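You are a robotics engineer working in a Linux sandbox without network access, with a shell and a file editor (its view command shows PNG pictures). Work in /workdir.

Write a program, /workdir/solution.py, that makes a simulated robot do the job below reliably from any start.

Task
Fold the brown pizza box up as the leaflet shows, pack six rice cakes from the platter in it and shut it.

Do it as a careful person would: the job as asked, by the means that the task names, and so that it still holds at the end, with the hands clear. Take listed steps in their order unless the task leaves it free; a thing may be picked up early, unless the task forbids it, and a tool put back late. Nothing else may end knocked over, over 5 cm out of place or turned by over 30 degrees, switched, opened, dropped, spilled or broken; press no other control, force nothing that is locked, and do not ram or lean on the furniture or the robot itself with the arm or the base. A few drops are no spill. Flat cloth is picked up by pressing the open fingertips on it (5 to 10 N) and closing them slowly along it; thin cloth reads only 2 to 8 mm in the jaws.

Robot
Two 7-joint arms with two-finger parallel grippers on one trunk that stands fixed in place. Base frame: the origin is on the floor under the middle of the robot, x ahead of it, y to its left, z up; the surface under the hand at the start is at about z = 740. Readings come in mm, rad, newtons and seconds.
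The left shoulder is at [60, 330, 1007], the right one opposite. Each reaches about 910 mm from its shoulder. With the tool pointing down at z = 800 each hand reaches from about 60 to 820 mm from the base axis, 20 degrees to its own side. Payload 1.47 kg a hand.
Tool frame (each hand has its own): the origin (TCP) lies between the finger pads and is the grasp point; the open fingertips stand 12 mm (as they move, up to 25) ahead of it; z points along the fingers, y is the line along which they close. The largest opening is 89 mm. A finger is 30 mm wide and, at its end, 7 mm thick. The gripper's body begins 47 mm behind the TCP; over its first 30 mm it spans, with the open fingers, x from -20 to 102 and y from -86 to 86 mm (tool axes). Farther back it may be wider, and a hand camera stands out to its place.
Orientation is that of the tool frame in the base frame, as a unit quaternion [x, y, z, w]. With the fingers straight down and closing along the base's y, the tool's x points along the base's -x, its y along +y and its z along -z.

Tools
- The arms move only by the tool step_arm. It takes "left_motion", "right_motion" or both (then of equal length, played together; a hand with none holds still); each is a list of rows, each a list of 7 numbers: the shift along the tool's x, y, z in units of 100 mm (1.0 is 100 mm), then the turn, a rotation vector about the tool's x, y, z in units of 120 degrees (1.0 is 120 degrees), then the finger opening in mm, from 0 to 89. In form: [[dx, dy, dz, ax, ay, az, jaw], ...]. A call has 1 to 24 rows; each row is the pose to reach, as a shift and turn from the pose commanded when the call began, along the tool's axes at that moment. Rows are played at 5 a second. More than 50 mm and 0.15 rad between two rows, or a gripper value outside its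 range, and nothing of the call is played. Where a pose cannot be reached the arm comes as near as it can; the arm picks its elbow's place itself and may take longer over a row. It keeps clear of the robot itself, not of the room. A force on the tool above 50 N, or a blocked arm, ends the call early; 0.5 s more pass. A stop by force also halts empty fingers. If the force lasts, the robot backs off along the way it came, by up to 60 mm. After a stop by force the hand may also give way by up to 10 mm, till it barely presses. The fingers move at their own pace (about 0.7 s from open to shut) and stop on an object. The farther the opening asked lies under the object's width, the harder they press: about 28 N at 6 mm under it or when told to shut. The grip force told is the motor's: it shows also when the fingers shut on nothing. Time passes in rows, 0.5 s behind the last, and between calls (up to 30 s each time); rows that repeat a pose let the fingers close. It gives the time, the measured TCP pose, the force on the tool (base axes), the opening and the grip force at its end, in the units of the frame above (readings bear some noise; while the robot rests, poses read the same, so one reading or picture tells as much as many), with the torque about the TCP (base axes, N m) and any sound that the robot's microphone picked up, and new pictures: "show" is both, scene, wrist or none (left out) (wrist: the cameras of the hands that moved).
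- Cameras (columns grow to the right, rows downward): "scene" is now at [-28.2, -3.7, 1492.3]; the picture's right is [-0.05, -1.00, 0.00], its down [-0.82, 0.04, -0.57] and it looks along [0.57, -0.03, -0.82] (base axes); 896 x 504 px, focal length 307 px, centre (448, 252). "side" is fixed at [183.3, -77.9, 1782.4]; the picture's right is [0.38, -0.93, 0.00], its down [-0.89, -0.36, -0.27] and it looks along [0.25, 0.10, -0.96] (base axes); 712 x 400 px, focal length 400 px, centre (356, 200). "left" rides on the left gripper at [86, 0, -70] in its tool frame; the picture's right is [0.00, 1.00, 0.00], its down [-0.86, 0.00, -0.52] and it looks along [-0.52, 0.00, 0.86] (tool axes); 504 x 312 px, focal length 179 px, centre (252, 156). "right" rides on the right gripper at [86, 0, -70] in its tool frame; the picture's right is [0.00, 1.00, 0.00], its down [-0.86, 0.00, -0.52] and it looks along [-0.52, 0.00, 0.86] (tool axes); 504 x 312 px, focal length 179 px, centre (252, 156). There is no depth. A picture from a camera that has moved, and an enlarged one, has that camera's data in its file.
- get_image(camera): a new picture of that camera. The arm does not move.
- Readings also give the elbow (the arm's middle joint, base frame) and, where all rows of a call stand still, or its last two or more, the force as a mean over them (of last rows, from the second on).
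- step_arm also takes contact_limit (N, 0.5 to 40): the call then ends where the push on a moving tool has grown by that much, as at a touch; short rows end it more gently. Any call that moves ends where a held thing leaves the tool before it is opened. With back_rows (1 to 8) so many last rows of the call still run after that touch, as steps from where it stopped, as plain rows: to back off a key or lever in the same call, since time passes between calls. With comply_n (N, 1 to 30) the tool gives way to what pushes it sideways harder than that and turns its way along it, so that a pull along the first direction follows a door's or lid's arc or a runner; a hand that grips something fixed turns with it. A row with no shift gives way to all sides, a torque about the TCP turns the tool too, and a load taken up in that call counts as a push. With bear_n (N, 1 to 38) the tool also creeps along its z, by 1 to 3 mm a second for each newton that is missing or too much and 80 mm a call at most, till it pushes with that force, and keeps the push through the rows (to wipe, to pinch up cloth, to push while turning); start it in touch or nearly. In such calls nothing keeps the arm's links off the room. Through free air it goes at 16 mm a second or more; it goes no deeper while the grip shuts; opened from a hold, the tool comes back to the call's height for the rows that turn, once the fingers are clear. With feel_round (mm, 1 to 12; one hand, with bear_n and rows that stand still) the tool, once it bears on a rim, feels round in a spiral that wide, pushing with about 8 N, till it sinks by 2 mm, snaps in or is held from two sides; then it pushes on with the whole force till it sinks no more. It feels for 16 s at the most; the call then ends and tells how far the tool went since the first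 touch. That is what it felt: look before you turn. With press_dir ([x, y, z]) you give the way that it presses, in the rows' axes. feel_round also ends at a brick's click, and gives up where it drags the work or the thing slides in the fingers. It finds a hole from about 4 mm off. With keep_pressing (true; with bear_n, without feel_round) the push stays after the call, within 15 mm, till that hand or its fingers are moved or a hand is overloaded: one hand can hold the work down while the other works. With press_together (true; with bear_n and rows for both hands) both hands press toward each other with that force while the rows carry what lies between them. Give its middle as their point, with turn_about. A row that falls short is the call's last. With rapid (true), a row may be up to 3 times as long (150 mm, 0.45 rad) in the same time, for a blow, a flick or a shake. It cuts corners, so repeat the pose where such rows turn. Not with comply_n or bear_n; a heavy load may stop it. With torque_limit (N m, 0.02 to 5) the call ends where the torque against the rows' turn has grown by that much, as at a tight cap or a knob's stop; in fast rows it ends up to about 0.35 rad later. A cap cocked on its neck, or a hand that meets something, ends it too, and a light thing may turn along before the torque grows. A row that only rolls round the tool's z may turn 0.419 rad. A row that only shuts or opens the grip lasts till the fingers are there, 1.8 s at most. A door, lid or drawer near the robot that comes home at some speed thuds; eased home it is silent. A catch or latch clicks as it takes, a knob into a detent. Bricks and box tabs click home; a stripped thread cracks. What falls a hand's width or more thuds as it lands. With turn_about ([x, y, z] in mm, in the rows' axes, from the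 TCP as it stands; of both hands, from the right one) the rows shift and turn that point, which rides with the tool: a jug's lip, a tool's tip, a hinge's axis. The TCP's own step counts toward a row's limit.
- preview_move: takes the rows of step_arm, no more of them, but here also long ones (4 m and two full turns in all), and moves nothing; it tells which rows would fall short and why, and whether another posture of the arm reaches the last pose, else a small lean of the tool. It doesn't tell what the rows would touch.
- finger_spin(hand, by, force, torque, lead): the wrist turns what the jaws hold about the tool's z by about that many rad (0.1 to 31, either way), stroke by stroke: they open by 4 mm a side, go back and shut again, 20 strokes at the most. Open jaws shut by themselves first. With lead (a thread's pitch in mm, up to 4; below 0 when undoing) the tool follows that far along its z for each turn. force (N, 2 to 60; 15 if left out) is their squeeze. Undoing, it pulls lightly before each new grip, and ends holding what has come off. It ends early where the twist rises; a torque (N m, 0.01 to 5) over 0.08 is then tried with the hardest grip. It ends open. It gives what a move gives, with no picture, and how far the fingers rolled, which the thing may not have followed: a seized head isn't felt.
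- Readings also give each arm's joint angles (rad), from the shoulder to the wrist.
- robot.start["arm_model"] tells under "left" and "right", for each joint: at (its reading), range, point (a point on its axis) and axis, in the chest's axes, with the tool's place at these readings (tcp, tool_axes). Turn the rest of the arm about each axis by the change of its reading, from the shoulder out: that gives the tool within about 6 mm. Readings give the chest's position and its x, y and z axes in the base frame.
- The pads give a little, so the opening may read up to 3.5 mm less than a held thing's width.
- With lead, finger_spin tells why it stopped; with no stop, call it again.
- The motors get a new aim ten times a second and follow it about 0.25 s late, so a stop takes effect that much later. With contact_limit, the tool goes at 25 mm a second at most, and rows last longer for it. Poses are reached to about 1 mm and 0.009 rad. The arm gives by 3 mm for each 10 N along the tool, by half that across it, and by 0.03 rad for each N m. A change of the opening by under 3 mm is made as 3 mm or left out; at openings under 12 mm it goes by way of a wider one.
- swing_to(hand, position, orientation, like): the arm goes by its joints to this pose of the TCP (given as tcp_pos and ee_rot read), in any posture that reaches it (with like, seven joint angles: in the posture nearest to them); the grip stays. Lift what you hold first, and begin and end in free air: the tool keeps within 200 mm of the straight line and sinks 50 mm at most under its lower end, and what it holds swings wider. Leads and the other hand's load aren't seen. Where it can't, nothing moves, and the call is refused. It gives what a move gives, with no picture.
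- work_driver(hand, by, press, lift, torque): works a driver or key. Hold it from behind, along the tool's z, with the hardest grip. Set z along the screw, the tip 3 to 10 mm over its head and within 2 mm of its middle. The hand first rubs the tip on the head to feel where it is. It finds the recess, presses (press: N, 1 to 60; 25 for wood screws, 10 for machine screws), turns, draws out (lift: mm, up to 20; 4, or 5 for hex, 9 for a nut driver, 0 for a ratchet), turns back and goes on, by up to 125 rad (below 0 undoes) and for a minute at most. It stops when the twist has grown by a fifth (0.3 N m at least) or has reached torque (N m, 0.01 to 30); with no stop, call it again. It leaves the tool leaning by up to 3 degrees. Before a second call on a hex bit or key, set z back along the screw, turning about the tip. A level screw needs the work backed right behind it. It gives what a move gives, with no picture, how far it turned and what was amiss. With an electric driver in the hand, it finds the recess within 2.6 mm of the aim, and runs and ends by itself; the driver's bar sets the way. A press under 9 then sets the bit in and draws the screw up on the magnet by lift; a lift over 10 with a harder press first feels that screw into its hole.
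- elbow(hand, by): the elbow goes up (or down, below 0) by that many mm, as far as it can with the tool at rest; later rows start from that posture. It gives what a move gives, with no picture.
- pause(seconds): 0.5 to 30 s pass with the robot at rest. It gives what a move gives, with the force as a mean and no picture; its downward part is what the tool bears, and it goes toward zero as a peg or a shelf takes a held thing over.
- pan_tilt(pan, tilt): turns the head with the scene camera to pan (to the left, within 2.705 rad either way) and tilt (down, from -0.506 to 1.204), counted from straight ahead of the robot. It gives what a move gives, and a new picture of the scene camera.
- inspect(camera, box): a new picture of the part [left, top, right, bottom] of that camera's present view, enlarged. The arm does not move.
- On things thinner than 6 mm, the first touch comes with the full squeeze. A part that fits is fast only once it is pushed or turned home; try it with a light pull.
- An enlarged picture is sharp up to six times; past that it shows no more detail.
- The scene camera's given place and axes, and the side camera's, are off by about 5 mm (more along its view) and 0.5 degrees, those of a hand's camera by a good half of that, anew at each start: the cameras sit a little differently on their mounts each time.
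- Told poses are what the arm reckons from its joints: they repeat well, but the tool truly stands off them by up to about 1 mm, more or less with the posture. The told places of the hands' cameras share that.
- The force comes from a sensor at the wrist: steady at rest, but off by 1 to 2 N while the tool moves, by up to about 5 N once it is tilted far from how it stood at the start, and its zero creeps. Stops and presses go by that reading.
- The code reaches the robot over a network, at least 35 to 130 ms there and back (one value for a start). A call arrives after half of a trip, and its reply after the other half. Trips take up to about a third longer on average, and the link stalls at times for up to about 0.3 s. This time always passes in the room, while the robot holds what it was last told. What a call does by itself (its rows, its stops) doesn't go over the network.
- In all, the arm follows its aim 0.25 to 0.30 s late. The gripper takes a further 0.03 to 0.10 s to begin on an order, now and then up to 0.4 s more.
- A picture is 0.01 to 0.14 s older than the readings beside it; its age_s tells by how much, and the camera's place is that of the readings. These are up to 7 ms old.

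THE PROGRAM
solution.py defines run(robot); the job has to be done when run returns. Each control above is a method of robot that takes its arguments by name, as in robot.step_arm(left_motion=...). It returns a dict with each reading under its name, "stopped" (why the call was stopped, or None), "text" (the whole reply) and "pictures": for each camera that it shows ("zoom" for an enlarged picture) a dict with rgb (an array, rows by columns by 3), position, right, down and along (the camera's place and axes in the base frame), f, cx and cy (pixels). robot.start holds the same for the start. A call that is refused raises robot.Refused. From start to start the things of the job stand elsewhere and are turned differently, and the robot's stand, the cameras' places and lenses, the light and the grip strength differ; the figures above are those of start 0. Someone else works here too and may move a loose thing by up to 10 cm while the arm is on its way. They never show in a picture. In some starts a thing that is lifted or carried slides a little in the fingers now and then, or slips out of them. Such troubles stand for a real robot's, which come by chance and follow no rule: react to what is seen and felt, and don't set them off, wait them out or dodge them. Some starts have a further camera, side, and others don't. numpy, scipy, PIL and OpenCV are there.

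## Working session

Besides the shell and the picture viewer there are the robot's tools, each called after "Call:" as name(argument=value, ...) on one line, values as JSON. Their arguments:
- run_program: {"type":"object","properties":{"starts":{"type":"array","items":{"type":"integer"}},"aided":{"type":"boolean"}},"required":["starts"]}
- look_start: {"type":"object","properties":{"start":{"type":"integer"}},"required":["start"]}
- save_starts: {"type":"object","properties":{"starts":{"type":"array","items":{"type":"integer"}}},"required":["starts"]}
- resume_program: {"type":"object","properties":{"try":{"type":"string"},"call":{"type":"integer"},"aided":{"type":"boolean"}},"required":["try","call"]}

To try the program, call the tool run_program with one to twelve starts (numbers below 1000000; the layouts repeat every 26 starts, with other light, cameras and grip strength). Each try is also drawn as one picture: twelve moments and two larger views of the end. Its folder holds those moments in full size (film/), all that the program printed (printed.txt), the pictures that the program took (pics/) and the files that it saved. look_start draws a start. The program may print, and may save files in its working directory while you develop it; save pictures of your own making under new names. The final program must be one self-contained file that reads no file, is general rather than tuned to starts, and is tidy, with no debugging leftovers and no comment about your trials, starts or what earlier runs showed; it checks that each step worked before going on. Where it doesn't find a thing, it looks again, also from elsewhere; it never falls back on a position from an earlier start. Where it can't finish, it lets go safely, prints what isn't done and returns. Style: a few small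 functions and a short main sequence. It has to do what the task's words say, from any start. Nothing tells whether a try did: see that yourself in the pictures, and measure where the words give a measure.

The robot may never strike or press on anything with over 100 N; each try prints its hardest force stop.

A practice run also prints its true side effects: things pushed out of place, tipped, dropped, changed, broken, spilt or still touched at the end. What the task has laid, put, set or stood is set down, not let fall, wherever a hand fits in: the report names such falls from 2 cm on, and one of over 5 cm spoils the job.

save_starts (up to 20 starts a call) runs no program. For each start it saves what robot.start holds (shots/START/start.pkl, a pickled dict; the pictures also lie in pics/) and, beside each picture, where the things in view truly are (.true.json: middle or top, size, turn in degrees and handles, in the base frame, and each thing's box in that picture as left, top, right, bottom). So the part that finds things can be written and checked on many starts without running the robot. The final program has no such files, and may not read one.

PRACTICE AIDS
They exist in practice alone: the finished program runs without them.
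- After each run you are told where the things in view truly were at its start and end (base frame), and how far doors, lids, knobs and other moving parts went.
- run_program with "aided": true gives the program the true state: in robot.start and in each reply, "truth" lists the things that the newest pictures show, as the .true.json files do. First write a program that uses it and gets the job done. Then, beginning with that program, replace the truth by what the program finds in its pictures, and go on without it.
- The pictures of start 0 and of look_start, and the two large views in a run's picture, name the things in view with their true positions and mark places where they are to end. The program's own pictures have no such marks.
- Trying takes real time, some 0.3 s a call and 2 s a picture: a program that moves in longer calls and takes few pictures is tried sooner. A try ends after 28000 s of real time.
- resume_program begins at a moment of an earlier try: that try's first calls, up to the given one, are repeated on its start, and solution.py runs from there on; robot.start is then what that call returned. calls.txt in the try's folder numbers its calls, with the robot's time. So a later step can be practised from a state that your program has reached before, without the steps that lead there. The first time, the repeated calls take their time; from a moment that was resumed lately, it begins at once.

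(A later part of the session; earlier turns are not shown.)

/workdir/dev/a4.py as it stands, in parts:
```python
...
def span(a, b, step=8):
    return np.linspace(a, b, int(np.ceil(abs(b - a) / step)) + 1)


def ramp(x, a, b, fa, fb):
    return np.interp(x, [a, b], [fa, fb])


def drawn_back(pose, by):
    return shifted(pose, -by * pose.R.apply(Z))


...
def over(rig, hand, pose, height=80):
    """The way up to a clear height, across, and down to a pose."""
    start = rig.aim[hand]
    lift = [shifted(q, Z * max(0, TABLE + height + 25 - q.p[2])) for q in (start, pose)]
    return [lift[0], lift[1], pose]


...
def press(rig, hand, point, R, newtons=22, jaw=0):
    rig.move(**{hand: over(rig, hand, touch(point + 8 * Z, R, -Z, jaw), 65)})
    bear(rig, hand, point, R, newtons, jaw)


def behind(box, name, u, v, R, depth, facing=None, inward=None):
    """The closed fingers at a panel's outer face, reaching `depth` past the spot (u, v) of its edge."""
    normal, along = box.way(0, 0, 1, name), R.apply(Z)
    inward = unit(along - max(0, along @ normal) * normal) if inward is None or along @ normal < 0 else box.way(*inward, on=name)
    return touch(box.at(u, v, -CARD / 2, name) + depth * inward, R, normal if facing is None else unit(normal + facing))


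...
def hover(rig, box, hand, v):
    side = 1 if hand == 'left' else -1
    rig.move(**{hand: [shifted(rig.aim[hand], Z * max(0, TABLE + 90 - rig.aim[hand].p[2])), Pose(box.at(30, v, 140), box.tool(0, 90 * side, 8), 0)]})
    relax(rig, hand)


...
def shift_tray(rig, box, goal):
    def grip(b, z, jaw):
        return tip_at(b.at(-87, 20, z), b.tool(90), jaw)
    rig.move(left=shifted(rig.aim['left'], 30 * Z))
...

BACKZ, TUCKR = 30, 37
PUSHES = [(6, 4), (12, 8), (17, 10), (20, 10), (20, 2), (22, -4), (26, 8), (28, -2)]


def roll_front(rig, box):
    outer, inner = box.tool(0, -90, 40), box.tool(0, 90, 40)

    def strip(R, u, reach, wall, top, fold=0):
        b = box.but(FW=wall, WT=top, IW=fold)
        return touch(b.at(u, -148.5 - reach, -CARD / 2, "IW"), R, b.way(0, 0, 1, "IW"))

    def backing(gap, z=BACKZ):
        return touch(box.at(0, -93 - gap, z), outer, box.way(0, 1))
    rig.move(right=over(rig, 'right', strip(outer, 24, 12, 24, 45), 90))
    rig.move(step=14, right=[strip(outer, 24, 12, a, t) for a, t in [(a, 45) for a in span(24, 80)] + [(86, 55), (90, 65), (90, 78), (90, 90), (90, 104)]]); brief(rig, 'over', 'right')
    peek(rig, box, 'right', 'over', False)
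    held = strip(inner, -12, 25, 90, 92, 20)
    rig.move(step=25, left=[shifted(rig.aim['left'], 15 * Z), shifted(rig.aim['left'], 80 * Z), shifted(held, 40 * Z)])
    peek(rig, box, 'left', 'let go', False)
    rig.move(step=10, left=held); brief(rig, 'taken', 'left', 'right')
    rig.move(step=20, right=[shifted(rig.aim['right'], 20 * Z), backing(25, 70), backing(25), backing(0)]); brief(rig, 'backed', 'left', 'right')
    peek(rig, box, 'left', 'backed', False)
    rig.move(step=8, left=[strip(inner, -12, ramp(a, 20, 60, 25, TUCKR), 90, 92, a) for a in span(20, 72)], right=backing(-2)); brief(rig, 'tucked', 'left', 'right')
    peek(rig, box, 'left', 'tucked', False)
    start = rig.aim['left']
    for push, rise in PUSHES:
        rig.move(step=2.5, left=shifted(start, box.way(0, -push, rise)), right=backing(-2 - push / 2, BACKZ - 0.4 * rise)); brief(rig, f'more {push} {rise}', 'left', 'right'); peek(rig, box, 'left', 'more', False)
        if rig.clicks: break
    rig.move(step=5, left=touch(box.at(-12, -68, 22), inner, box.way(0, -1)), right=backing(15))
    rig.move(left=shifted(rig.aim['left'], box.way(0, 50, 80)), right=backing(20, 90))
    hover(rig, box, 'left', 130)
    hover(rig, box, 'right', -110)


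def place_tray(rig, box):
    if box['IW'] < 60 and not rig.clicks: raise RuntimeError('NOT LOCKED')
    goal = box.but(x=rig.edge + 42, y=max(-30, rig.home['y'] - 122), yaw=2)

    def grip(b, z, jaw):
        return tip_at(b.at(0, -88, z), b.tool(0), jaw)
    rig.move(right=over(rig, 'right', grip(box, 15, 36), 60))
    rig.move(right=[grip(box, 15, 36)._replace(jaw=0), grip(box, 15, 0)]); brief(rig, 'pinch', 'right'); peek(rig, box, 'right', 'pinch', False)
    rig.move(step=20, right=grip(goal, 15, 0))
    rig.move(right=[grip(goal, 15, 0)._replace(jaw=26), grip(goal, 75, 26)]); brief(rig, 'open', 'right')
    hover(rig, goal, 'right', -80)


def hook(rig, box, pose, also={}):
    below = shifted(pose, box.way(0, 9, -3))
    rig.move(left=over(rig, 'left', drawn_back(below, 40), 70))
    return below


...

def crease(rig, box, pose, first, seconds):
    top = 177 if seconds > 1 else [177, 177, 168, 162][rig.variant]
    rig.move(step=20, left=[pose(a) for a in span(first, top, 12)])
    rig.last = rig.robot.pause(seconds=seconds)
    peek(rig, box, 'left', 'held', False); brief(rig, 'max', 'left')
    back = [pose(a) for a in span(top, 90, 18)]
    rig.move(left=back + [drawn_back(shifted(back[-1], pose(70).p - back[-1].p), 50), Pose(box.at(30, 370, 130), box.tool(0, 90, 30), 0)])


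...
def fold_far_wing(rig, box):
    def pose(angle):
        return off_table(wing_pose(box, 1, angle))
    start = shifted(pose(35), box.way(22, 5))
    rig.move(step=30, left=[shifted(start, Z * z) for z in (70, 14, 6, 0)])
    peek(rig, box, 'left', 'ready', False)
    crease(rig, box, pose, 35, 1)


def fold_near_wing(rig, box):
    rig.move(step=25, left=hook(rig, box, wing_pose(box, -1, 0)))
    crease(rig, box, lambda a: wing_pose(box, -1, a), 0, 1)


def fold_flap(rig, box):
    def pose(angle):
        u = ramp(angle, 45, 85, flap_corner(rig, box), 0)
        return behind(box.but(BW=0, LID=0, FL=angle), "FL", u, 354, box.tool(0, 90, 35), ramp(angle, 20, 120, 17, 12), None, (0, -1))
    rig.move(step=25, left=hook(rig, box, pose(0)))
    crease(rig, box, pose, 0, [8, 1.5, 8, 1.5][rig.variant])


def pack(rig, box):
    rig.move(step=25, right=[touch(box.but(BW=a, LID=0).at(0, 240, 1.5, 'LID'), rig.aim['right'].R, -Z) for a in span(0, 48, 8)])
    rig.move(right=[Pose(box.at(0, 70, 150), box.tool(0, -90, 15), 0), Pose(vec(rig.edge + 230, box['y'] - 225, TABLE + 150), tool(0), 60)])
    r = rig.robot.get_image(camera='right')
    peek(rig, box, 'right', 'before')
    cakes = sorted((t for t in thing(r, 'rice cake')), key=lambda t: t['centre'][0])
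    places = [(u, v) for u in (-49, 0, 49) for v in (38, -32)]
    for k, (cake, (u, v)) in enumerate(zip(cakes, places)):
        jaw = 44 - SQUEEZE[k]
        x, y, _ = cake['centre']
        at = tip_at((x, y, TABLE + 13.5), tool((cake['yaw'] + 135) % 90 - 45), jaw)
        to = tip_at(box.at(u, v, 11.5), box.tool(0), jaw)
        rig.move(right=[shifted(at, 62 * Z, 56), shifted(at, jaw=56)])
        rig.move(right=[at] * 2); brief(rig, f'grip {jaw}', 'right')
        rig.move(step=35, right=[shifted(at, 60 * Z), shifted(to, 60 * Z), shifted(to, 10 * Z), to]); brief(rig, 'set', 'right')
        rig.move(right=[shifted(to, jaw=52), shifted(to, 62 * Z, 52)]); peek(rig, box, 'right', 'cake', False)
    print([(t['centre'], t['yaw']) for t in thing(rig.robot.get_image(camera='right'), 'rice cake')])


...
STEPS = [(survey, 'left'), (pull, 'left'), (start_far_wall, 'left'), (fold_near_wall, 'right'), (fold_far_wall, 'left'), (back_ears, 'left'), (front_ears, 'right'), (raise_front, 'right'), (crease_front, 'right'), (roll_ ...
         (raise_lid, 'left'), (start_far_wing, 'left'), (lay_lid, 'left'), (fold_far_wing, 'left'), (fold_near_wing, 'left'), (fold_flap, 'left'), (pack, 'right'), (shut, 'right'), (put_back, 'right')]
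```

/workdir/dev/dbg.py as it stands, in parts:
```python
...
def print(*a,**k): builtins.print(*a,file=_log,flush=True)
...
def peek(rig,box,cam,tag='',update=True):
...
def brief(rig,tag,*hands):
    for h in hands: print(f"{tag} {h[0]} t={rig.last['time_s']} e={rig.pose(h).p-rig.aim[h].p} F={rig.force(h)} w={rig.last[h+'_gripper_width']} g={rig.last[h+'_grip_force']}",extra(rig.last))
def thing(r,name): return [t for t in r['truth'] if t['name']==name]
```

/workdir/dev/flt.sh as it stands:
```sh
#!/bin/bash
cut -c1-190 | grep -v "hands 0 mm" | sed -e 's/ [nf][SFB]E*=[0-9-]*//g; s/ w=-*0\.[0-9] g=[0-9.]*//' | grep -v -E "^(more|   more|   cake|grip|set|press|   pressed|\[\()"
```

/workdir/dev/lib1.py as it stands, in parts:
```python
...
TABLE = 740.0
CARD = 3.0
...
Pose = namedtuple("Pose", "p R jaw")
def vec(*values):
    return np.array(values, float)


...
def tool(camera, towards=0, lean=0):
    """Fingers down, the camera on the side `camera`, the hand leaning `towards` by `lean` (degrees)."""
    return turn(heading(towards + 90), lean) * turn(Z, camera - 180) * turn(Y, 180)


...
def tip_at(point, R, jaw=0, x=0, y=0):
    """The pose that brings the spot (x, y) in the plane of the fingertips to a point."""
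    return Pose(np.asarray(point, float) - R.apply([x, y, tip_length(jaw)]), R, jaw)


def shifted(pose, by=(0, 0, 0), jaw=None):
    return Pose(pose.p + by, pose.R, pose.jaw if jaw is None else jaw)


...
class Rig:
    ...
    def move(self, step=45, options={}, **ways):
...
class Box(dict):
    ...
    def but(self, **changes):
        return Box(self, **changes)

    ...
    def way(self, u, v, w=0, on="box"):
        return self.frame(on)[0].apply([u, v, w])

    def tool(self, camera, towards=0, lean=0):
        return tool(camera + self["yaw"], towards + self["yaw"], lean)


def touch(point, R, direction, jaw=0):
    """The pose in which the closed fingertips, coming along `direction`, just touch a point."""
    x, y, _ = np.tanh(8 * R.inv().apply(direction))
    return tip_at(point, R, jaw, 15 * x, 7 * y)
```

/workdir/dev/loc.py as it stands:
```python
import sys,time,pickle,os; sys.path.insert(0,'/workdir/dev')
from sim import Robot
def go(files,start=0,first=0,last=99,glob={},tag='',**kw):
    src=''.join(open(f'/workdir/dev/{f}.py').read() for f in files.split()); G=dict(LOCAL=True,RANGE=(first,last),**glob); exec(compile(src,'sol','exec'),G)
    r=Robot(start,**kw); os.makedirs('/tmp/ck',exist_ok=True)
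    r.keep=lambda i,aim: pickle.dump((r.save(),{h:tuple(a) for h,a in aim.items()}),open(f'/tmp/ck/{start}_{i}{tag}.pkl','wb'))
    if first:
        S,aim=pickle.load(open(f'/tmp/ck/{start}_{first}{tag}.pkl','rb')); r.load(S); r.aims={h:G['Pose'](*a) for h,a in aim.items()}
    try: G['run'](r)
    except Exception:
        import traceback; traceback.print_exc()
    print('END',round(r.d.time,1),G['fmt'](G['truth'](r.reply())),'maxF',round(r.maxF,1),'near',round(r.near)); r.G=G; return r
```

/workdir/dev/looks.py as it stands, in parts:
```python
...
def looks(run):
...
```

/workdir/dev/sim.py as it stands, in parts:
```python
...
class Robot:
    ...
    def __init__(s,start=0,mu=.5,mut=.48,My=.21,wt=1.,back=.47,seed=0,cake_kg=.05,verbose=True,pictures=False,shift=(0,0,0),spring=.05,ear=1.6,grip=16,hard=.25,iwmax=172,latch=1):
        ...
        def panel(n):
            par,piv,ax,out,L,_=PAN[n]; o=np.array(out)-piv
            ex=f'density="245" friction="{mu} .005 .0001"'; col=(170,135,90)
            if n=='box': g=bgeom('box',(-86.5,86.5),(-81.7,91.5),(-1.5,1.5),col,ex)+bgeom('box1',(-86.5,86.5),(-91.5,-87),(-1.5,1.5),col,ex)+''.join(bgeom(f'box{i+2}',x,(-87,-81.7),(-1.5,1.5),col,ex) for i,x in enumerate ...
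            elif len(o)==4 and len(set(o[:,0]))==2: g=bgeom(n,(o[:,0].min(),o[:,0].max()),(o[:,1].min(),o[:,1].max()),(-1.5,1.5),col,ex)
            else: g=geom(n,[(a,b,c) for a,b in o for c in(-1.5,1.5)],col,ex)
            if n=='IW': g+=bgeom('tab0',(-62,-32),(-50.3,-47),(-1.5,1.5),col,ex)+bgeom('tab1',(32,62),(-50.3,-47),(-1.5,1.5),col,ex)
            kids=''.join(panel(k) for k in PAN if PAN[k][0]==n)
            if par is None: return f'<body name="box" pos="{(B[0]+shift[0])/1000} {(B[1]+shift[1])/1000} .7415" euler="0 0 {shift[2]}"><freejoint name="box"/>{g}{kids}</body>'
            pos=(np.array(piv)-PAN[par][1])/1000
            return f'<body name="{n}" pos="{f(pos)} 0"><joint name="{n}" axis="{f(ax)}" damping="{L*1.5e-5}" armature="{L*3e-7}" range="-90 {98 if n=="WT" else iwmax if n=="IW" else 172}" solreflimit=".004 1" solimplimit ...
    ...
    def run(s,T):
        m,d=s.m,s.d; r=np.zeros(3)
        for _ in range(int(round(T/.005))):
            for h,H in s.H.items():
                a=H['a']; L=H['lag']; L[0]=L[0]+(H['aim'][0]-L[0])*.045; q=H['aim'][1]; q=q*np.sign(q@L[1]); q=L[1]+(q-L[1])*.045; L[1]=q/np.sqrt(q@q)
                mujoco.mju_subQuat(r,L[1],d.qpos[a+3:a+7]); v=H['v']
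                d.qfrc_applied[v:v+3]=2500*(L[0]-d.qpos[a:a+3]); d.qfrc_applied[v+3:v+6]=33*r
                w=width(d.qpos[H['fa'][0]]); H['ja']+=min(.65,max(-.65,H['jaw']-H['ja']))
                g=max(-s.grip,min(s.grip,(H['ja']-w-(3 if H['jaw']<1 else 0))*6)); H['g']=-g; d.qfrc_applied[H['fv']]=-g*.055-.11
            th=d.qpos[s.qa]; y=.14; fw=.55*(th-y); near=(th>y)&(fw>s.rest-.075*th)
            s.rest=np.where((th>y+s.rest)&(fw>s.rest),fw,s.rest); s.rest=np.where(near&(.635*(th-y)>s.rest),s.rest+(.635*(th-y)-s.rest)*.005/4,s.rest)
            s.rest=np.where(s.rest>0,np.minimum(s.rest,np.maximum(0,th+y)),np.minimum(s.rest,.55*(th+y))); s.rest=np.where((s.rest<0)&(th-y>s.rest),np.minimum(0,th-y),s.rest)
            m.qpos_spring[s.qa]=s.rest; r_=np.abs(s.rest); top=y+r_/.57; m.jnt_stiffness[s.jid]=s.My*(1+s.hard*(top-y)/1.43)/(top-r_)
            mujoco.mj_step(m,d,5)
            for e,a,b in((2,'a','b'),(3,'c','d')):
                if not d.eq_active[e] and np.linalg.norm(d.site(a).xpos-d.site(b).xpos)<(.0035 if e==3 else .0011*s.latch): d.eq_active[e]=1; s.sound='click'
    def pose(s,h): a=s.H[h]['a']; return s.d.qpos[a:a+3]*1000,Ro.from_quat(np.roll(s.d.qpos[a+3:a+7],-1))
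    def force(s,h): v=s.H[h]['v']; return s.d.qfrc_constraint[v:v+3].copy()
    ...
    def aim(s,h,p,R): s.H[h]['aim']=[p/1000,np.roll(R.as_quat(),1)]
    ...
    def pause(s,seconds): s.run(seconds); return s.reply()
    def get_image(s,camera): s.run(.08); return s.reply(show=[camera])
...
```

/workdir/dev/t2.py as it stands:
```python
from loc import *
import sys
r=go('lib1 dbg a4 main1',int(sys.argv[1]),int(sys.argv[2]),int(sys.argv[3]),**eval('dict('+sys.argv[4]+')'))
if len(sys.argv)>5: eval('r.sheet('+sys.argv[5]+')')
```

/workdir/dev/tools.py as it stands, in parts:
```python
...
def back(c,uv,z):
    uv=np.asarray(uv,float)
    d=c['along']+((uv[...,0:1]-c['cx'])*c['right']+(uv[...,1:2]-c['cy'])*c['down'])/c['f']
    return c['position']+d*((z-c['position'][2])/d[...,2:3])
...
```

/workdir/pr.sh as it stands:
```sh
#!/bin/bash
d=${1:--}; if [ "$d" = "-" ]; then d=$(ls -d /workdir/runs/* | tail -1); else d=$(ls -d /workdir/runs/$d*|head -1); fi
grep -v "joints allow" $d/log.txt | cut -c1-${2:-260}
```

```bash
cd /workdir; ls runs | tr '\n' ' '; echo; ./pr.sh 023_start7 150 | grep "==" | cut -c1-70; python3 - <<'E'
import json
for s in (0,4,6,17):
    print(s)
    for l in open(f'/workdir/runs/024_start{s}/looks.jsonl'):
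        l=json.loads(l)
        if l['tag'] in('before','cake') or l['tag'].startswith(('== 0','== 10')):
            c={tuple(round(x) for x in t['centre'])+(round(t['yaw']),) for sh in l['shots'] for t in sh['truth'] if t['name']=='rice cake'}
            print('  ',l['tag'],l['t'],sorted(c))
E
```

```text
003_start0 004_start0 005_start0 006_start0 007_start0 008_start0 009_start0 010_start0 011_start0 012_start0 014_start0 014_start26 014_start52 015_start0 015_start12 015_start2 015_start26 016_start0 016_start2 017_start2 018_start2 019_start2 020_start0 020_start1 020_start16 020_start17 020_start2 020_start3 020_start4 020_start7 021_start1 022_start0 022_start1 022_start16 022_start17 022_start2 022_start3 022_start4 022_start7 023_start0 023_start1 023_start11 023_start16 023_start17 023_start2 023_start3 023_start4 023_start5 023_start7 024_start0 024_start1 024_start11 024_start13 024_start16 024_start17 024_start2 024_start24 024_start25 024_start4 024_start6 024_start7 
   == 0 survey t=7.2: x=500 y=116 yaw=0.0
   == 1 pull t=15.6: x=349 y=116 yaw=0.0
   == 2 start_far_wall t=30.7: x=363 y=116 yaw=2.0 fS=13
   == 3 fold_near_wall t=52.1: x=364 y=116 yaw=1.0 nS=86 fS=13 nBE=-13
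   == 4 fold_far_wall t=77.7: x=363 y=117 yaw=2.0 nS=86 fS=87 nFE=-13 
   == 5 back_ears t=99.1: x=364 y=114 yaw=1.0 fS=87 nS=81 fFE=-13 fBE=
   == 6 front_ears t=136.2: x=349 y=114 yaw=0.0 nBE=94 fBE=90 fS=87 nS
   == 7 raise_front t=147.2: x=354 y=115 yaw=2.0 nBE=94 fBE=90 fS=87 n
   == 8 crease_front t=158.9: x=354 y=115 yaw=2.0 nBE=94 fBE=90 WT=48 
   == 9 roll_front t=193.0: x=353 y=68 yaw=3.0 IW=32 fFE=89 WT=57 FW=4
   == 10 place_tray t=193.0: x=353 y=68 yaw=3.0 IW=32 fFE=89 WT=57 FW=
   == 11 raise_lid t=208.2: x=357 y=63 yaw=3.0 nS=87 fS=87 nBE=93 fBE=
   == 12 fold_far_wing t=224.4: x=355 y=60 yaw=5.0 LID=5 BW=28 fBE=90 
   == 13 fold_near_wing t=238.1: x=357 y=57 yaw=3.0 LID=5 BW=29 fBE=90
   == 14 fold_flap t=257.8: x=357 y=57 yaw=3.0 LID=5 BW=29 fBE=90 nBE=
    step(rig, box); peek(rig, box, cam, f'== {i} {step.__name__}')
0
   == 0 survey 7.3 [(425, -242, 758, -87), (425, -168, 758, -87), (500, -242, 758, -94), (500, -168, 758, -94), (575, -242, 758, -89), (575, -168, 758, -89)]
   == 10 place_tray 205.3 [(425, -242, 758, -87), (425, -168, 758, -87), (500, -242, 758, -94), (500, -168, 758, -94), (575, -242, 758, -89), (575, -168, 758, -89)]
   before 282.4 [(425, -242, 758, -87), (425, -168, 758, -87), (500, -242, 758, -94), (500, -168, 758, -94), (575, -242, 758, -89), (575, -168, 758, -89)]
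   cake 291.3 [(294, 31, 757, -88), (425, -168, 758, -87), (500, -242, 758, -94), (500, -168, 758, -94), (575, -242, 758, -89), (575, -168, 758, -89)]
4
   == 0 survey 6.9 [(525, -242, 758, -87), (525, -168, 758, -87), (600, -242, 758, -94), (600, -168, 758, -94), (675, -242, 758, -89), (675, -168, 758, -89)]
   == 10 place_tray 206.0 [(525, -242, 758, -87), (525, -168, 758, -87), (600, -242, 758, -94), (600, -168, 758, -94), (675, -242, 758, -89), (675, -168, 758, -89)]
   before 282.8 [(525, -242, 758, -87), (525, -168, 758, -87), (600, -242, 758, -94), (600, -168, 758, -94), (675, -242, 758, -89), (675, -168, 758, -89)]
   cake 291.8 [(393, 29, 757, -88), (525, -168, 758, -87), (600, -242, 758, -94), (600, -168, 758, -94), (675, -242, 758, -89), (675, -168, 758, -89)]
   cake 299.5 [(393, 29, 757, -88), (395, -40, 757, -88), (600, -242, 758, -94), (600, -168, 758, -94), (675, -242, 758, -89), (675, -168, 758, -89)]
   cake 309.1 [(393, 29, 757, -88), (395, -40, 757, -88), (441, 31, 757, -88), (600, -242, 758, -94), (675, -242, 758, -89), (675, -168, 758, -89)]
   cake 318.8 [(393, 29, 757, -88), (395, -40, 757, -88), (441, 31, 757, -88), (593, -235, 758, -94), (675, -242, 758, -89), (675, -168, 758, -89)]
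   cake 327.5 [(393, 29, 757, -88), (395, -40, 757, -88), (441, 31, 757, -88), (490, 34, 757, -88), (593, -235, 758, -94), (675, -168, 758, -89)]
   cake 335.7 [(393, 29, 757, -88), (395, -40, 757, -88), (441, 31, 757, -88), (490, 34, 757, -88), (493, -36, 757, -88), (593, -235, 758, -94)]
6
   == 0 survey 6.7 [(525, -242, 758, -87), (525, -168, 758, -87), (600, -242, 758, -94), (600, -168, 758, -94), (675, -242, 758, -89), (675, -168, 758, -89)]
   == 10 place_tray 219.3 [(525, -242, 758, -87), (525, -168, 758, -87), (600, -242, 758, -94), (600, -168, 758, -94), (675, -242, 758, -89), (675, -168, 758, -89)]
   before 308.6 [(525, -242, 758, -87), (525, -168, 758, -87), (600, -242, 758, -94), (600, -168, 758, -94), (675, -242, 758, -89), (675, -168, 758, -89)]
   cake 316.6 [(398, 28, 757, -86), (525, -242, 758, -87), (600, -242, 758, -94), (600, -168, 758, -94), (675, -242, 758, -89), (675, -168, 758, -89)]
   cake 326.5 [(398, 28, 757, -86), (402, -42, 757, -86), (600, -242, 758, -94), (600, -168, 758, -94), (675, -242, 758, -89), (675, -168, 758, -89)]
   cake 334.8 [(398, 28, 757, -86), (402, -42, 757, -86), (448, 32, 757, -86), (600, -242, 758, -94), (675, -242, 758, -89), (675, -168, 758, -89)]
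   cake 343.6 [(398, 28, 757, -86), (402, -42, 757, -86), (448, 32, 757, -86), (601, -234, 758, -93), (675, -242, 758, -89), (675, -168, 758, -89)]
   cake 352.7 [(398, 28, 757, -86), (402, -42, 757, -86), (448, 32, 757, -86), (496, 35, 757, -86), (601, -234, 758, -93), (675, -168, 758, -89)]
   cake 362.6 [(398, 28, 757, -86), (402, -42, 757, -86), (448, 32, 757, -86), (496, 35, 757, -86), (501, -35, 757, -86), (601, -234, 758, -93)]
17
   == 0 survey 6.9 [(475, -292, 758, -87), (475, -218, 758, -87), (550, -292, 758, -94), (550, -218, 758, -94), (625, -292, 758, -89), (625, -218, 758, -89)]
   == 10 place_tray 206.6 [(475, -292, 758, -87), (475, -218, 758, -87), (550, -292, 758, -94), (550, -218, 758, -94), (625, -292, 758, -89), (625, -218, 758, -89)]
   before 291.6 [(475, -292, 758, -87), (475, -218, 758, -87), (550, -292, 758, -94), (550, -218, 758, -94), (625, -292, 758, -89), (625, -218, 758, -89)]
   cake 300.0 [(342, 8, 757, -88), (475, -218, 758, -87), (550, -292, 758, -94), (550, -218, 758, -94), (625, -292, 758, -89), (625, -218, 758, -89)]
   cake 309.8 [(342, 8, 757, -88), (475, -218, 758, -87), (550, -292, 758, -94), (550, -218, 758, -94), (625, -292, 758, -89), (625, -218, 758, -89)]
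   cake 318.1 [(342, 8, 757, -88), (391, 9, 757, -88), (475, -218, 758, -87), (550, -292, 758, -94), (625, -292, 758, -89), (625, -218, 758, -89)]
   cake 326.8 [(342, 8, 757, -88), (391, 9, 757, -88), (394, -61, 757, -88), (475, -218, 758, -87), (625, -292, 758, -89), (625, -218, 758, -89)]
   cake 336.2 [(342, 8, 757, -88), (391, 9, 757, -88), (394, -61, 757, -88), (440, 11, 757, -88), (475, -218, 758, -87), (625, -218, 758, -89)]
   cake 345.1 [(342, 8, 757, -88), (391, 9, 757, -88), (394, -61, 757, -88), (440, 11, 757, -88), (443, -59, 757, -88), (475, -218, 758, -87)]
```

```bash
cd /workdir/dev; python3 - <<'E'
s=open('sim.py').read()
s=s.replace("(-50.3,-47)","(-51.3,-47)")
s=s.replace("for e,a,b in((2,'a','b'),(3,'c','d')):","for e,a,b in((2,'a','b'),):")
s=s.replace("""if not d.eq_active[e] and np.linalg.norm(d.site(a).xpos-d.site(b).xpos)<(.0035 if e==3 else .0011*s.latch): d.eq_active[e]=1; s.sound='click'""","""if not d.eq_active[e] and d.joint('WT').qpos[0]>1.39 and np.linalg.norm(d.site(a).xpos-d.site(b).xpos)<.002*s.latch: d.eq_active[e]=1; s.sound='click'""")
open('sim.py','w').write(s)
a=open('a4.py').read()
i=a.index("BACKZ, TUCKR"); j=a.index("def place_tray")
a=a[:i]+'''BACKZ, TUCKR = 30, 37
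PUSHES = [(0, 0), (6, 4), (12, 8), (17, 10), (22, 12), (27, 14), (31, 15), (29, 2), (22, -4)]


def strip(box, R, u, reach, wall, top, fold=0):
    b = box.but(FW=wall, WT=top, IW=fold)
    return touch(b.at(u, -148.5 - reach, -CARD / 2, "IW"), R, b.way(0, 0, 1, "IW"))


def roll_front(rig, box):
    outer = box.tool(0, -90, 40)
    rig.move(right=over(rig, 'right', strip(box, outer, 24, 12, 24, 45), 90))
    rig.move(step=14, right=[strip(box, outer, 24, 12, a, t) for a, t in [(a, 45) for a in span(24, 80)] + [(86, 55), (90, 65), (90, 78), (90, 90), (90, 104)]]); brief(rig, 'over', 'right')
    peek(rig, box, 'right', 'over', False)
    tuck_inner(rig, box, False)
    for k in range(2):
        peek(rig, box, 'left', 'rolled'); peek(rig, box, 'right', 'rolled')
        if box['FW'] > 80: break
        print('RETRY roll')
        press(rig, 'left', box.at(0, 45, 1.5), box.tool(0, 90, 38))
        tuck_inner(rig, box, True)
    if not rig.clicks:
        print('NO CLICK, pressing')
        press(rig, 'right', box.at(0, -87, 51.5), box.tool(0, -90, 0), 24)
        peek(rig, box, 'left', 'pressed top', False)
        hover(rig, box, 'right', -110)


def tuck_inner(rig, box, again):
    outer, inner = box.tool(0, -90, 40), box.tool(0, 90, 40)

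    def backing(gap, z=BACKZ):
        return touch(box.at(-12, -93 - gap, z), outer, box.way(0, 1))
    held = strip(box, inner, -12, 25, 90, 92, 20)
    if again:
        rig.move(right=over(rig, 'right', backing(50, 16), 90))
        rig.move(step=12, right=[backing(22, 16), backing(0)])
    rig.move(step=25, left=[shifted(rig.aim['left'], 15 * Z), shifted(rig.aim['left'], 80 * Z), shifted(held, 40 * Z)])
    peek(rig, box, 'left', 'let go', False)
    rig.move(step=10, left=held); brief(rig, 'taken', 'left', 'right')
    if not again:
        rig.move(step=20, right=[shifted(rig.aim['right'], 20 * Z), backing(25, 70), backing(25), backing(0)]); brief(rig, 'backed', 'left', 'right')
    rig.move(step=8, left=[strip(box, inner, -12, ramp(a, 20, 60, 25, TUCKR), 90, 92, a) for a in span(20, 72)], right=backing(-2)); brief(rig, 'tucked', 'left', 'right')
    peek(rig, box, 'left', 'tucked', False)
    start = rig.aim['left']
    fine = [np.array(a) + (np.array(b) - a) * k / 3 for a, b in zip(PUSHES, PUSHES[1:]) for k in (1, 2, 3)]
    for part in (fine[:18], fine[18:]):
        rig.move(left=[shifted(start, box.way(0, -push, rise)) for push, rise in part], right=[backing(-2 - push / 2, BACKZ - 0.4 * rise) for push, rise in part])
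        brief(rig, 'more', 'left', 'right'); peek(rig, box, 'left', 'more', False)
    rig.move(step=5, left=touch(box.at(-12, -68, 22), inner, box.way(0, -1)), right=backing(15))
    rig.move(left=shifted(rig.aim['left'], box.way(0, 50, 80)), right=backing(20, 90))
    hover(rig, box, 'left', 130)
    hover(rig, box, 'right', -110)


'''+a[j:]
i=a.index("def crease(rig"); j=a.index("    rig.move(step=20, left=[pose(a) for a in span(first, top, 12)])")
a=a[:i]+"def crease(rig, box, pose, first, top, seconds):\n"+a[j:]
a=a.replace("crease(rig, box, pose, 35, 1)","crease(rig, box, pose, 35, 175, 1)").replace("a), 0, 1)\n","a), 0, 175, 1)\n").replace("crease(rig, box, pose, 0, [8, 1.5, 8, 1.5][rig.variant])","crease(rig, box, pose, 0, [106, 106, 92, 120][rig.variant], 0.5)")
a=a.replace("back = [pose(a) for a in span(top, 90, 18)]\n    rig.move(left=back + [drawn_back(shifted(back[-1], pose(70).p - back[-1].p), 50)","back = [pose(a) for a in span(top, top / 2, 18)]\n    rig.move(left=back + [drawn_back(shifted(back[-1], pose(top / 2 - 20).p - back[-1].p), 50)")
i=a.index("def pack"); j=a.index("STEPS =")
a=a[:i]+'''def let_lid_up(rig, box):
    rig.move(step=25, right=[touch(box.but(BW=a, LID=0).at(0, 240, 1.5, 'LID'), rig.aim['right'].R, -Z) for a in span(0, 48, 8)])
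    rig.move(right=Pose(box.at(0, 70, 150), box.tool(0, -90, 15), 0))
    hover(rig, box, 'right', -90)
    peek(rig, box, 'right', 'lid up')
    carry_tray(rig, box, box.but(x=rig.edge + 100, yaw=0))


def carry_tray(rig, box, goal):
    def grip(b, z, jaw):
        return tip_at(b.at(0, -88, z), b.tool(0), jaw)
    rig.move(right=over(rig, 'right', grip(box, 15, 36), 60))
    rig.move(right=[grip(box, 15, 36)._replace(jaw=0), grip(box, 15, 0)]); brief(rig, 'pinch', 'right')
    rig.move(step=20, right=grip(goal, 15, 0))
    rig.move(right=grip(goal, 15, 0)._replace(jaw=26))
    rig.move(right=grip(goal, 75, 26)); brief(rig, 'open', 'right')
    hover(rig, goal, 'right', -80)


def loose(rig, box):
    r = rig.robot.get_image(camera='right')
    return sorted((t for t in thing(r, 'rice cake') if t['centre'][1] < box['y'] - 95), key=lambda t: (round(t['centre'][0] / 30), -t['centre'][1]))


def pack(rig, box):
    places = [(u, v) for u in (-49, 0, 49) for v in (38, -32)]
    rig.move(right=Pose(vec(rig.edge + 190, box['y'] - 200, TABLE + 150), tool(0), 58))
    peek(rig, box, 'right', 'before')
    cakes = loose(rig, box)
    for attempt in range(10):
        if not places or not cakes: break
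        cake = cakes[0]
        for k in range(3):
            x, y, _ = cake['centre']
            at = tip_at((x, y, TABLE + 13.5), tool((cake['yaw'] + 135) % 90 - 45), 41)
            rig.move(right=shifted(at, 50 * Z, 58))
            peek(rig, box, 'right', 'cake', False)
            cakes = loose(rig, box)
            cake = min(cakes, key=lambda t: np.hypot(t['centre'][0] - x, t['centre'][1] - y))
            if np.hypot(cake['centre'][0] - x, cake['centre'][1] - y) < 2: break
            print('CAKE MOVED', x, y, cake['centre'])
        cakes.remove(cake)
        rig.move(right=shifted(at, 24 * Z, 58))
        if not rig.move(step=12, options=dict(contact_limit=4), right=shifted(at, jaw=58)):
            print('TOUCHED', [t['centre'] for t in loose(rig, box)])
            rig.move(right=shifted(at, 70 * Z, 58)); cakes = loose(rig, box); continue
        rig.move(right=[at] * 2); brief(rig, 'grip', 'right')
        to = tip_at(box.at(*places[0], 11.5), box.tool(0), 41)
        rig.move(step=35, right=[shifted(at, 64 * Z), shifted(to, 64 * Z)]); brief(rig, 'carried', 'right')
        peek(rig, box, 'right', 'cake', False)
        if rig.last['right_grip_force'] > 1.5:
            rig.move(step=20, right=[shifted(to, 8 * Z), shifted(to, 4 * Z), to]); brief(rig, 'set', 'right')
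            places.pop(0)
        else:
            print('LOST CAKE'); cakes = loose(rig, box)
        rig.move(right=shifted(rig.aim['right'], jaw=52))
        rig.move(right=shifted(to, 62 * Z, 52))
    hover(rig, box, 'right', -110)
    print([(t['centre'], t['yaw']) for t in thing(rig.robot.get_image(camera='right'), 'rice cake')])


def shut(rig, box):
    def pose(angle):
        b = box.but(BW=min(90, angle), LID=max(min(angle, 6), angle - 90))
        return behind(b, "LID", 0, 314, box.tool(0, 90, ramp(angle, 90, 180, 35, 25)), ramp(angle, 10, 60, 17, 24), None, (0, -1))

    def on_lid(angle, s):
        b = box.but(BW=90, LID=angle)
        return touch(b.at(0, 141.5 + s, -1.5, "LID"), box.tool(0, 90, 32), b.way(0, 0, 1, "LID"))

    def guide(v, w=55):
        return tip_at(box.at(0, v, w), box.tool(-90, -90, 10), 0, -15)
    first = max(10, box.get("BW", 0) - 8)
    below = hook(rig, box, pose(first))
    press(rig, 'right', box.at(0, -88, 51.5), box.tool(0, -90, 38), 18)
    rig.move(step=30, left=[below] + [pose(a) for a in span(first, 126, 6)])
    peek(rig, box, 'left', 'up', False); brief(rig, 'up', 'left')
    rig.move(step=14, left=[on_lid(ramp(s, 150, 75, 36, 52), s) for s in span(150, 75, 15)])
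    peek(rig, box, 'right', 'slid', False); brief(rig, 'slid', 'left')
    rig.move(right=[shifted(rig.aim['right'], box.way(0, -30, 20)), guide(-135, 70), guide(-135)])
    rig.move(step=6, left=[on_lid(a, 75) for a in span(52, 71, 4)])
    peek(rig, box, 'right', 'low', False); brief(rig, 'low', 'left')
    rig.move(step=9, right=guide(-79))
    peek(rig, box, 'right', 'flap', False); brief(rig, 'flap', 'left', 'right')
    rig.move(step=3, left=[on_lid(a, 75) for a in span(71, 87, 2)])
    peek(rig, box, 'right', 'in', False); brief(rig, 'in', 'left', 'right')
    flat = tip_at(box.at(0, -79, 51.5), box.tool(-90), 0)
    rig.move(step=15, right=[guide(-100), guide(-100, 85), shifted(flat, 32 * Z)])
    peek(rig, box, 'right', 'free', False); brief(rig, 'free', 'left', 'right')
    rig.move(step=6, right=[flat, shifted(flat, -6 * Z)], left=shifted(rig.aim['left'], box.way(0, 15, 30)))
    rig.last = rig.robot.pause(seconds=[5, 1, 5, 5][rig.variant])
    peek(rig, box, 'right', 'home', False); brief(rig, 'home', 'left', 'right')
    rig.move(step=10, right=shifted(flat, 30 * Z))
    peek(rig, box, 'right', 'off', False)
    rig.move(left=Pose(box.at(30, 170, 190), box.tool(0, 90, 15), 0), right=Pose(box.at(30, -170, 150), box.tool(0, -90, 15), 0))
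    for wait in (3, 10, 20):
        rig.last = rig.robot.pause(seconds=wait)
        peek(rig, box, 'right', 'later')


'''+a[j:]
a=a.replace("(pack, 'right'), (shut, 'right'), (put_back, 'right')]","(let_lid_up, 'right'), (pack, 'right'), (shut, 'right')]")
i=a.index("    def grip(b, z, jaw):\n        return tip_at(b.at(0, -88, z)"); j=a.index("def hook(")
a=a[:i].rstrip()+"\n    carry_tray(rig, box, goal)\n\n\n"+a[j:]
open('a5.py','w').write(a)
E
sed -i "s/lib1 dbg a4 main1/lib1 dbg a5 main1/" t2.py; (time python3 t2.py 1 0 99 "" 2>&1 | cut -c1-190 | grep -v "hands 0 mm" | sed -e 's/ [nf][SFB]E*=[0-9-]*//g; s/ w=-*0\.[0-9] g=[0-9.]*//' | grep -v -E "^(   cake|grip|set|carried|press|   pressed)" | tail -75)
```

```text
   == 7 raise_front t=133.3: x=454 y=117 yaw=3.8 FW=44 BW=2
  [sim 138.5] right fingers curl [0, 12]
   max t=140.8: x=454 y=117 yaw=3.8 FW=33 WT=80 IW=14 BW=2
max r t=140.8 e=[-0.   0.2  3.5] F=[-0.1  1.5  7.8] w=7.8 g=4.5 
  [sim 141.5] right fingers curl [0, 11]
   == 8 crease_front t=143.7: x=454 y=117 yaw=3.8 FW=40 WT=41 IW=3 BW=2
over r t=149.3 e=[ 0.2 -2.6  7.9] F=[ 0.4 -6.2 19.3] 
   over t=149.3: x=454 y=117 yaw=3.8 FW=92 WT=72 IW=11
   let go t=151.8: x=454 y=117 yaw=3.8 FW=91 WT=79 IW=11
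  [sim 152.1] hands 11 mm apart: leftt1 rightp0
taken l t=153.2 e=[ 0.  -0.3  3.6] F=[ 0.  -0.6  8.7] 
taken r t=153.2 e=[-0.  -0.1  2.7] F=[ 0.  -0.2  6.6] 
backed l t=155.6 e=[0.  0.3 3.2] F=[-0.1  0.8  8. ] 
backed r t=155.6 e=[ 0.  -0.3  0.1] F=[ 0.1 -0.6  0. ] 
tucked l t=157.9 e=[-0.3  3.9  3.5] F=[-0.6  9.7  8.4] 
tucked r t=157.9 e=[ 0.2 -2.   0.1] F=[ 0.4 -5.1  0.2] 
   tucked t=157.9: x=454 y=118 yaw=3.8 FW=89 WT=98 IW=60 BW=2
  [sim 159.1] hands 19 mm apart: leftc1 rightt0
more l t=162.2 e=[-1.2 18.7 -4.2] F=[-3.1 46.6 -8. ] 
more r t=162.2 e=[  1.3 -18.7   4.2] F=[  3.1 -48.3   8.5] 
   more t=162.2: x=454 y=116 yaw=3.8 FW=90 WT=74 IW=107
SOUND 164.0 ['sound: click']
more l t=164.0 e=[-0.7 11.7  5.3] F=[-1.9 29.5 12.4] ['sound: click']
more r t=164.0 e=[  0.8 -12.5  -3.3] F=[  2.  -30.6  -8.4] ['sound: click']
   more t=164.0: x=454 y=117 yaw=3.8 FW=91 WT=91 IW=90
   rolled t=170.1: x=454 y=117 yaw=3.8 FW=89 WT=88 IW=92
   rolled t=170.1: x=454 y=117 yaw=3.8 FW=89 WT=88 IW=92
   == 9 roll_front t=170.1: x=454 y=117 yaw=3.8 FW=89 WT=88 IW=92
pinch r t=172.9 e=[-0.  -0.1  0.3] F=[ 0.  -0.1  0.7] w=9.5 g=16 
open r t=176.8 e=[ 0.   0.  -0.3] F=[0. 0. 0.] w=26.0 g=0.2 
   == 10 place_tray t=177.9: x=442 y=-5 yaw=2.0 FW=89 WT=88 IW=92
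   raised t=188.6: x=442 y=-5 yaw=1.9 FW=89 WT=88 IW=92 BW=77 LID=22
   == 11 raise_lid t=192.7: x=442 y=-5 yaw=2.0 FW=89 WT=88 IW=92 BW=33 LID=6
   forked t=198.8: x=442 y=-5 yaw=2.3 FW=89 WT=88 IW=92 BW=34 LID=6 fW=78 FL=-2
forked l t=198.8 e=[1.6 0.4 0.2] F=[3.7 1.1 0.3] w=7.9 g=5.1 
  [sim 199.1] leftpalm touches FL 0.7 N
   == 12 start_far_wing t=202.5: x=442 y=-5 yaw=2.4 FW=89 WT=88 IW=92 BW=33 LID=7 fW=39
   == 13 lay_lid t=208.1: x=441 y=-4 yaw=2.4 tilt=24 FW=89 WT=88 IW=92 BW=22 LID=2 fW=39
   ready t=210.7: x=441 y=-4 yaw=2.4 tilt=24 FW=89 WT=88 IW=92 BW=22 LID=3 fW=39
   held t=215.2: x=442 y=-5 yaw=2.7 tilt=24 FW=89 WT=88 IW=92 BW=22 LID=3 fW=169
max l t=215.2 e=[1.6 0.2 3.5] F=[3.6 0.3 8.9] 
   == 14 fold_far_wing t=218.0: x=442 y=-5 yaw=2.8 tilt=24 FW=89 WT=88 IW=92 BW=22 LID=3 fW=93
   held t=225.8: x=442 y=-5 yaw=2.7 tilt=24 FW=89 WT=88 IW=92 BW=22 LID=3 nW=169 fW=93
max l t=225.8 e=[-1.7  0.2  3.6] F=[-4.   0.5  8.9] 
   == 15 fold_near_wing t=228.8: x=442 y=-5 yaw=2.6 tilt=24 FW=89 WT=88 IW=92 BW=22 LID=3 nW=93 fW=93
   held t=234.5: x=443 y=-6 yaw=2.7 tilt=24 FW=89 WT=88 IW=92 BW=22 LID=2 nW=93 fW=93 FL=87
max l t=234.5 e=[-0.9  2.6 -0.3] F=[-2.1  6.5 -0.8] 
   == 16 fold_flap t=236.9: x=443 y=-6 yaw=2.7 tilt=25 FW=89 WT=88 IW=92 BW=22 LID=3 nW=93 fW=93 FL=45
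   lid up t=241.7: x=443 y=-7 yaw=2.7 FW=89 WT=88 IW=92 BW=23 LID=6 nW=93 fW=93 FL=45
pinch r t=244.3 e=[-0.  -0.1  0.3] F=[-0.  -0.2  0.7] w=9.5 g=16 
open r t=247.3 e=[ 0.   0.  -0.3] F=[0. 0. 0.] w=26.0 g=0.2 
   == 17 let_lid_up t=248.5: x=499 y=-6 yaw=0.3 FW=89 WT=88 IW=92 BW=23 LID=6 nW=93 fW=93 FL=45
   before t=249.7: x=499 y=-6 yaw=0.3 FW=89 WT=88 IW=92 BW=23 LID=6 nW=93 fW=93 FL=45
[([450.4, -38.7, 757.0], np.float64(-89.7)), ([450.0, 31.3, 757.0], np.float64(-89.7)), ([499.4, -38.4, 757.0], np.float64(-89.7)), ([499.0, 31.6, 757.0], np.float64(-89.7)), ([548.4, -38.1,
   == 18 pack t=316.9: x=499 y=-6 yaw=0.3 FW=89 WT=88 IW=92 BW=23 LID=6 nW=93 fW=93 FL=45
   up t=326.5: x=499 y=-6 yaw=0.3 FW=89 WT=92 IW=87 BW=87 LID=40 nW=93 fW=93 FL=45
up l t=326.5 e=[0.  0.5 0.5] F=[-0.  1.  1.] 
   slid t=330.1: x=499 y=-6 yaw=0.3 FW=89 WT=92 IW=87 BW=80 LID=50 nW=93 fW=93 FL=45
slid l t=330.1 e=[-0.   0.2  0.8] F=[-0.   0.8  1.9] 
   low t=336.1: x=499 y=-8 yaw=0.3 FW=89 WT=88 IW=92 BW=91 LID=69 nW=93 fW=93 FL=45
low l t=336.1 e=[-0.1  1.   0.9] F=[-0.   2.4  2.3] 
   flap t=338.1: x=499 y=-8 yaw=0.3 FW=89 WT=88 IW=92 BW=90 LID=65 nW=93 fW=93 FL=79
flap l t=338.1 e=[-0.1  3.9  6.9] F=[-0.1  9.9 17.3] 
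flap r t=338.1 e=[-0.  -4.6 -0.9] F=[  0.1 -11.3  -2.2] 
SHORT/STOP ['left'] force on left [array([-0.1,  9. , 27.3])] 
Traceback (most recent call last):
  File "/workdir/dev/loc.py", line 9, in go
    try: G['run'](r)
         ~~~~~~~~^^^
  File "sol", line 667, in run
  File "sol", line 686, in run_
  File "sol", line 646, in shut
  File "sol", line 93, in move
RuntimeError: force on left
END 340.1 x=499 y=-8 yaw=0.3 FW=89 WT=88 IW=92 BW=85 LID=71 nW=93 fW=93 FL=66 maxF 50.5 near 0
real	1m57.688s
user	1m49.733s
sys	0m0.274s
```

```bash
cd /workdir/dev; python3 - <<'E'
a=open('a5.py').read()
a=a.replace("box.tool(-90, -90, 10), 0, -15)","box.tool(-90, -90, 5), 0, -15)")
a=a.replace("guide(-135, 70), guide(-135)])","guide(-135, 70), guide(-128, 86)])")
a=a.replace("rig.move(step=9, right=guide(-79))","rig.move(step=7, right=[guide(-110, 84), guide(-100, 70), guide(-90, 60), guide(-79)])")
a=a.replace("""    for part in (fine[:18], fine[18:]):
""","""    for part in (fine[:12], fine[12:15], fine[15:18], fine[18:]):
        if part[-1][0] > 22 and np.linalg.norm(rig.force('left')) > 27:
            continue
        if part[-1][1] < 0:
            most = (start.p - rig.aim['left'].p) @ box.way(0, 1)
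            part = [(most - k, 12 - 3 * k) for k in range(1, 7)]
""")
a=a.replace("[106, 106, 92, 120]","[112, 112, 100, 126]")
open('a5.py','w').write(a)
E
cat > flt.sh <<'E'
#!/bin/bash
cut -c1-190 | grep -v "hands 0 mm" | sed -e 's/ [nf][SFB]E*=[0-9-]*//g; s/ w=-*0\.[0-9] g=[0-9.]*//' | grep -v -E "^(   cake|grip|set|carried|press|   pressed|\[\()"
E
python3 t2.py 1 19 99 "" "325,350,12,4,az=180,el=8,dist=800,at=[500,-6,820],f=900" 2>&1 | ./flt.sh
```

```text
variant 0
   up t=326.5: x=499 y=-6 yaw=0.3 FW=89 WT=92 IW=87 BW=87 LID=40 nW=93 fW=93 FL=45
up l t=326.5 e=[0.  0.5 0.5] F=[-0.  1.  1.] 
   slid t=330.1: x=499 y=-6 yaw=0.3 FW=89 WT=92 IW=87 BW=80 LID=50 nW=93 fW=93 FL=45
slid l t=330.1 e=[-0.   0.2  0.8] F=[-0.   0.8  1.9] 
   low t=336.1: x=499 y=-8 yaw=0.3 FW=89 WT=88 IW=92 BW=91 LID=69 nW=93 fW=93 FL=45
low l t=336.1 e=[-0.1  1.   0.9] F=[-0.   2.4  2.3] 
   flap t=339.0: x=499 y=-8 yaw=0.3 FW=89 WT=88 IW=92 BW=86 LID=75 nW=93 fW=93 FL=92
flap l t=339.0 e=[-0.1  1.3  1.4] F=[-0.   3.4  3.4] 
flap r t=339.0 e=[-0.  -2.6  0.1] F=[ 0.  -6.4  0.1] 
   in t=341.4: x=499 y=-8 yaw=0.3 FW=89 WT=88 IW=91 BW=87 LID=86 nW=92 fW=93 FL=90
in l t=341.4 e=[0.  1.5 5. ] F=[-0.   3.8 12.5] 
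in r t=341.4 e=[-0.  -3.2 -1.2] F=[ 0. -8. -3.] 
   free t=343.5: x=499 y=-8 yaw=0.3 FW=89 WT=89 IW=91 BW=88 LID=88 nW=93 fW=93 FL=89
free l t=343.5 e=[0.  0.6 2.4] F=[-0.   1.5  6. ] 
free r t=343.5 e=[-0.  -0.2  0. ] F=[0. 0. 0.] 
   home t=350.5: x=499 y=-8 yaw=0.3 FW=89 WT=91 IW=89 BW=88 LID=92 nW=93 fW=93 FL=86
home l t=350.5 e=[0. 0. 0.] F=[0. 0. 0.] 
home r t=350.5 e=[-0.  -0.2  6.6] F=[ 0.  -0.4 16.6] 
   off t=351.9: x=499 y=-8 yaw=0.3 FW=89 WT=88 IW=92 BW=88 LID=92 nW=93 fW=93 FL=87
   later t=357.8: x=499 y=-8 yaw=0.3 FW=89 WT=88 IW=92 BW=88 LID=92 nW=93 fW=93 FL=87
   later t=367.9: x=499 y=-8 yaw=0.3 FW=89 WT=88 IW=92 BW=88 LID=91 nW=93 fW=93 FL=87
   later t=387.9: x=499 y=-8 yaw=0.3 FW=89 WT=88 IW=92 BW=88 LID=91 nW=93 fW=93 FL=87
   == 19 shut t=387.9: x=499 y=-8 yaw=0.3 FW=89 WT=88 IW=92 BW=88 LID=91 nW=93 fW=93 FL=87
END 388.1 x=499 y=-8 yaw=0.3 FW=89 WT=88 IW=92 BW=88 LID=91 nW=93 fW=93 FL=87 maxF 36.5 near 27
```

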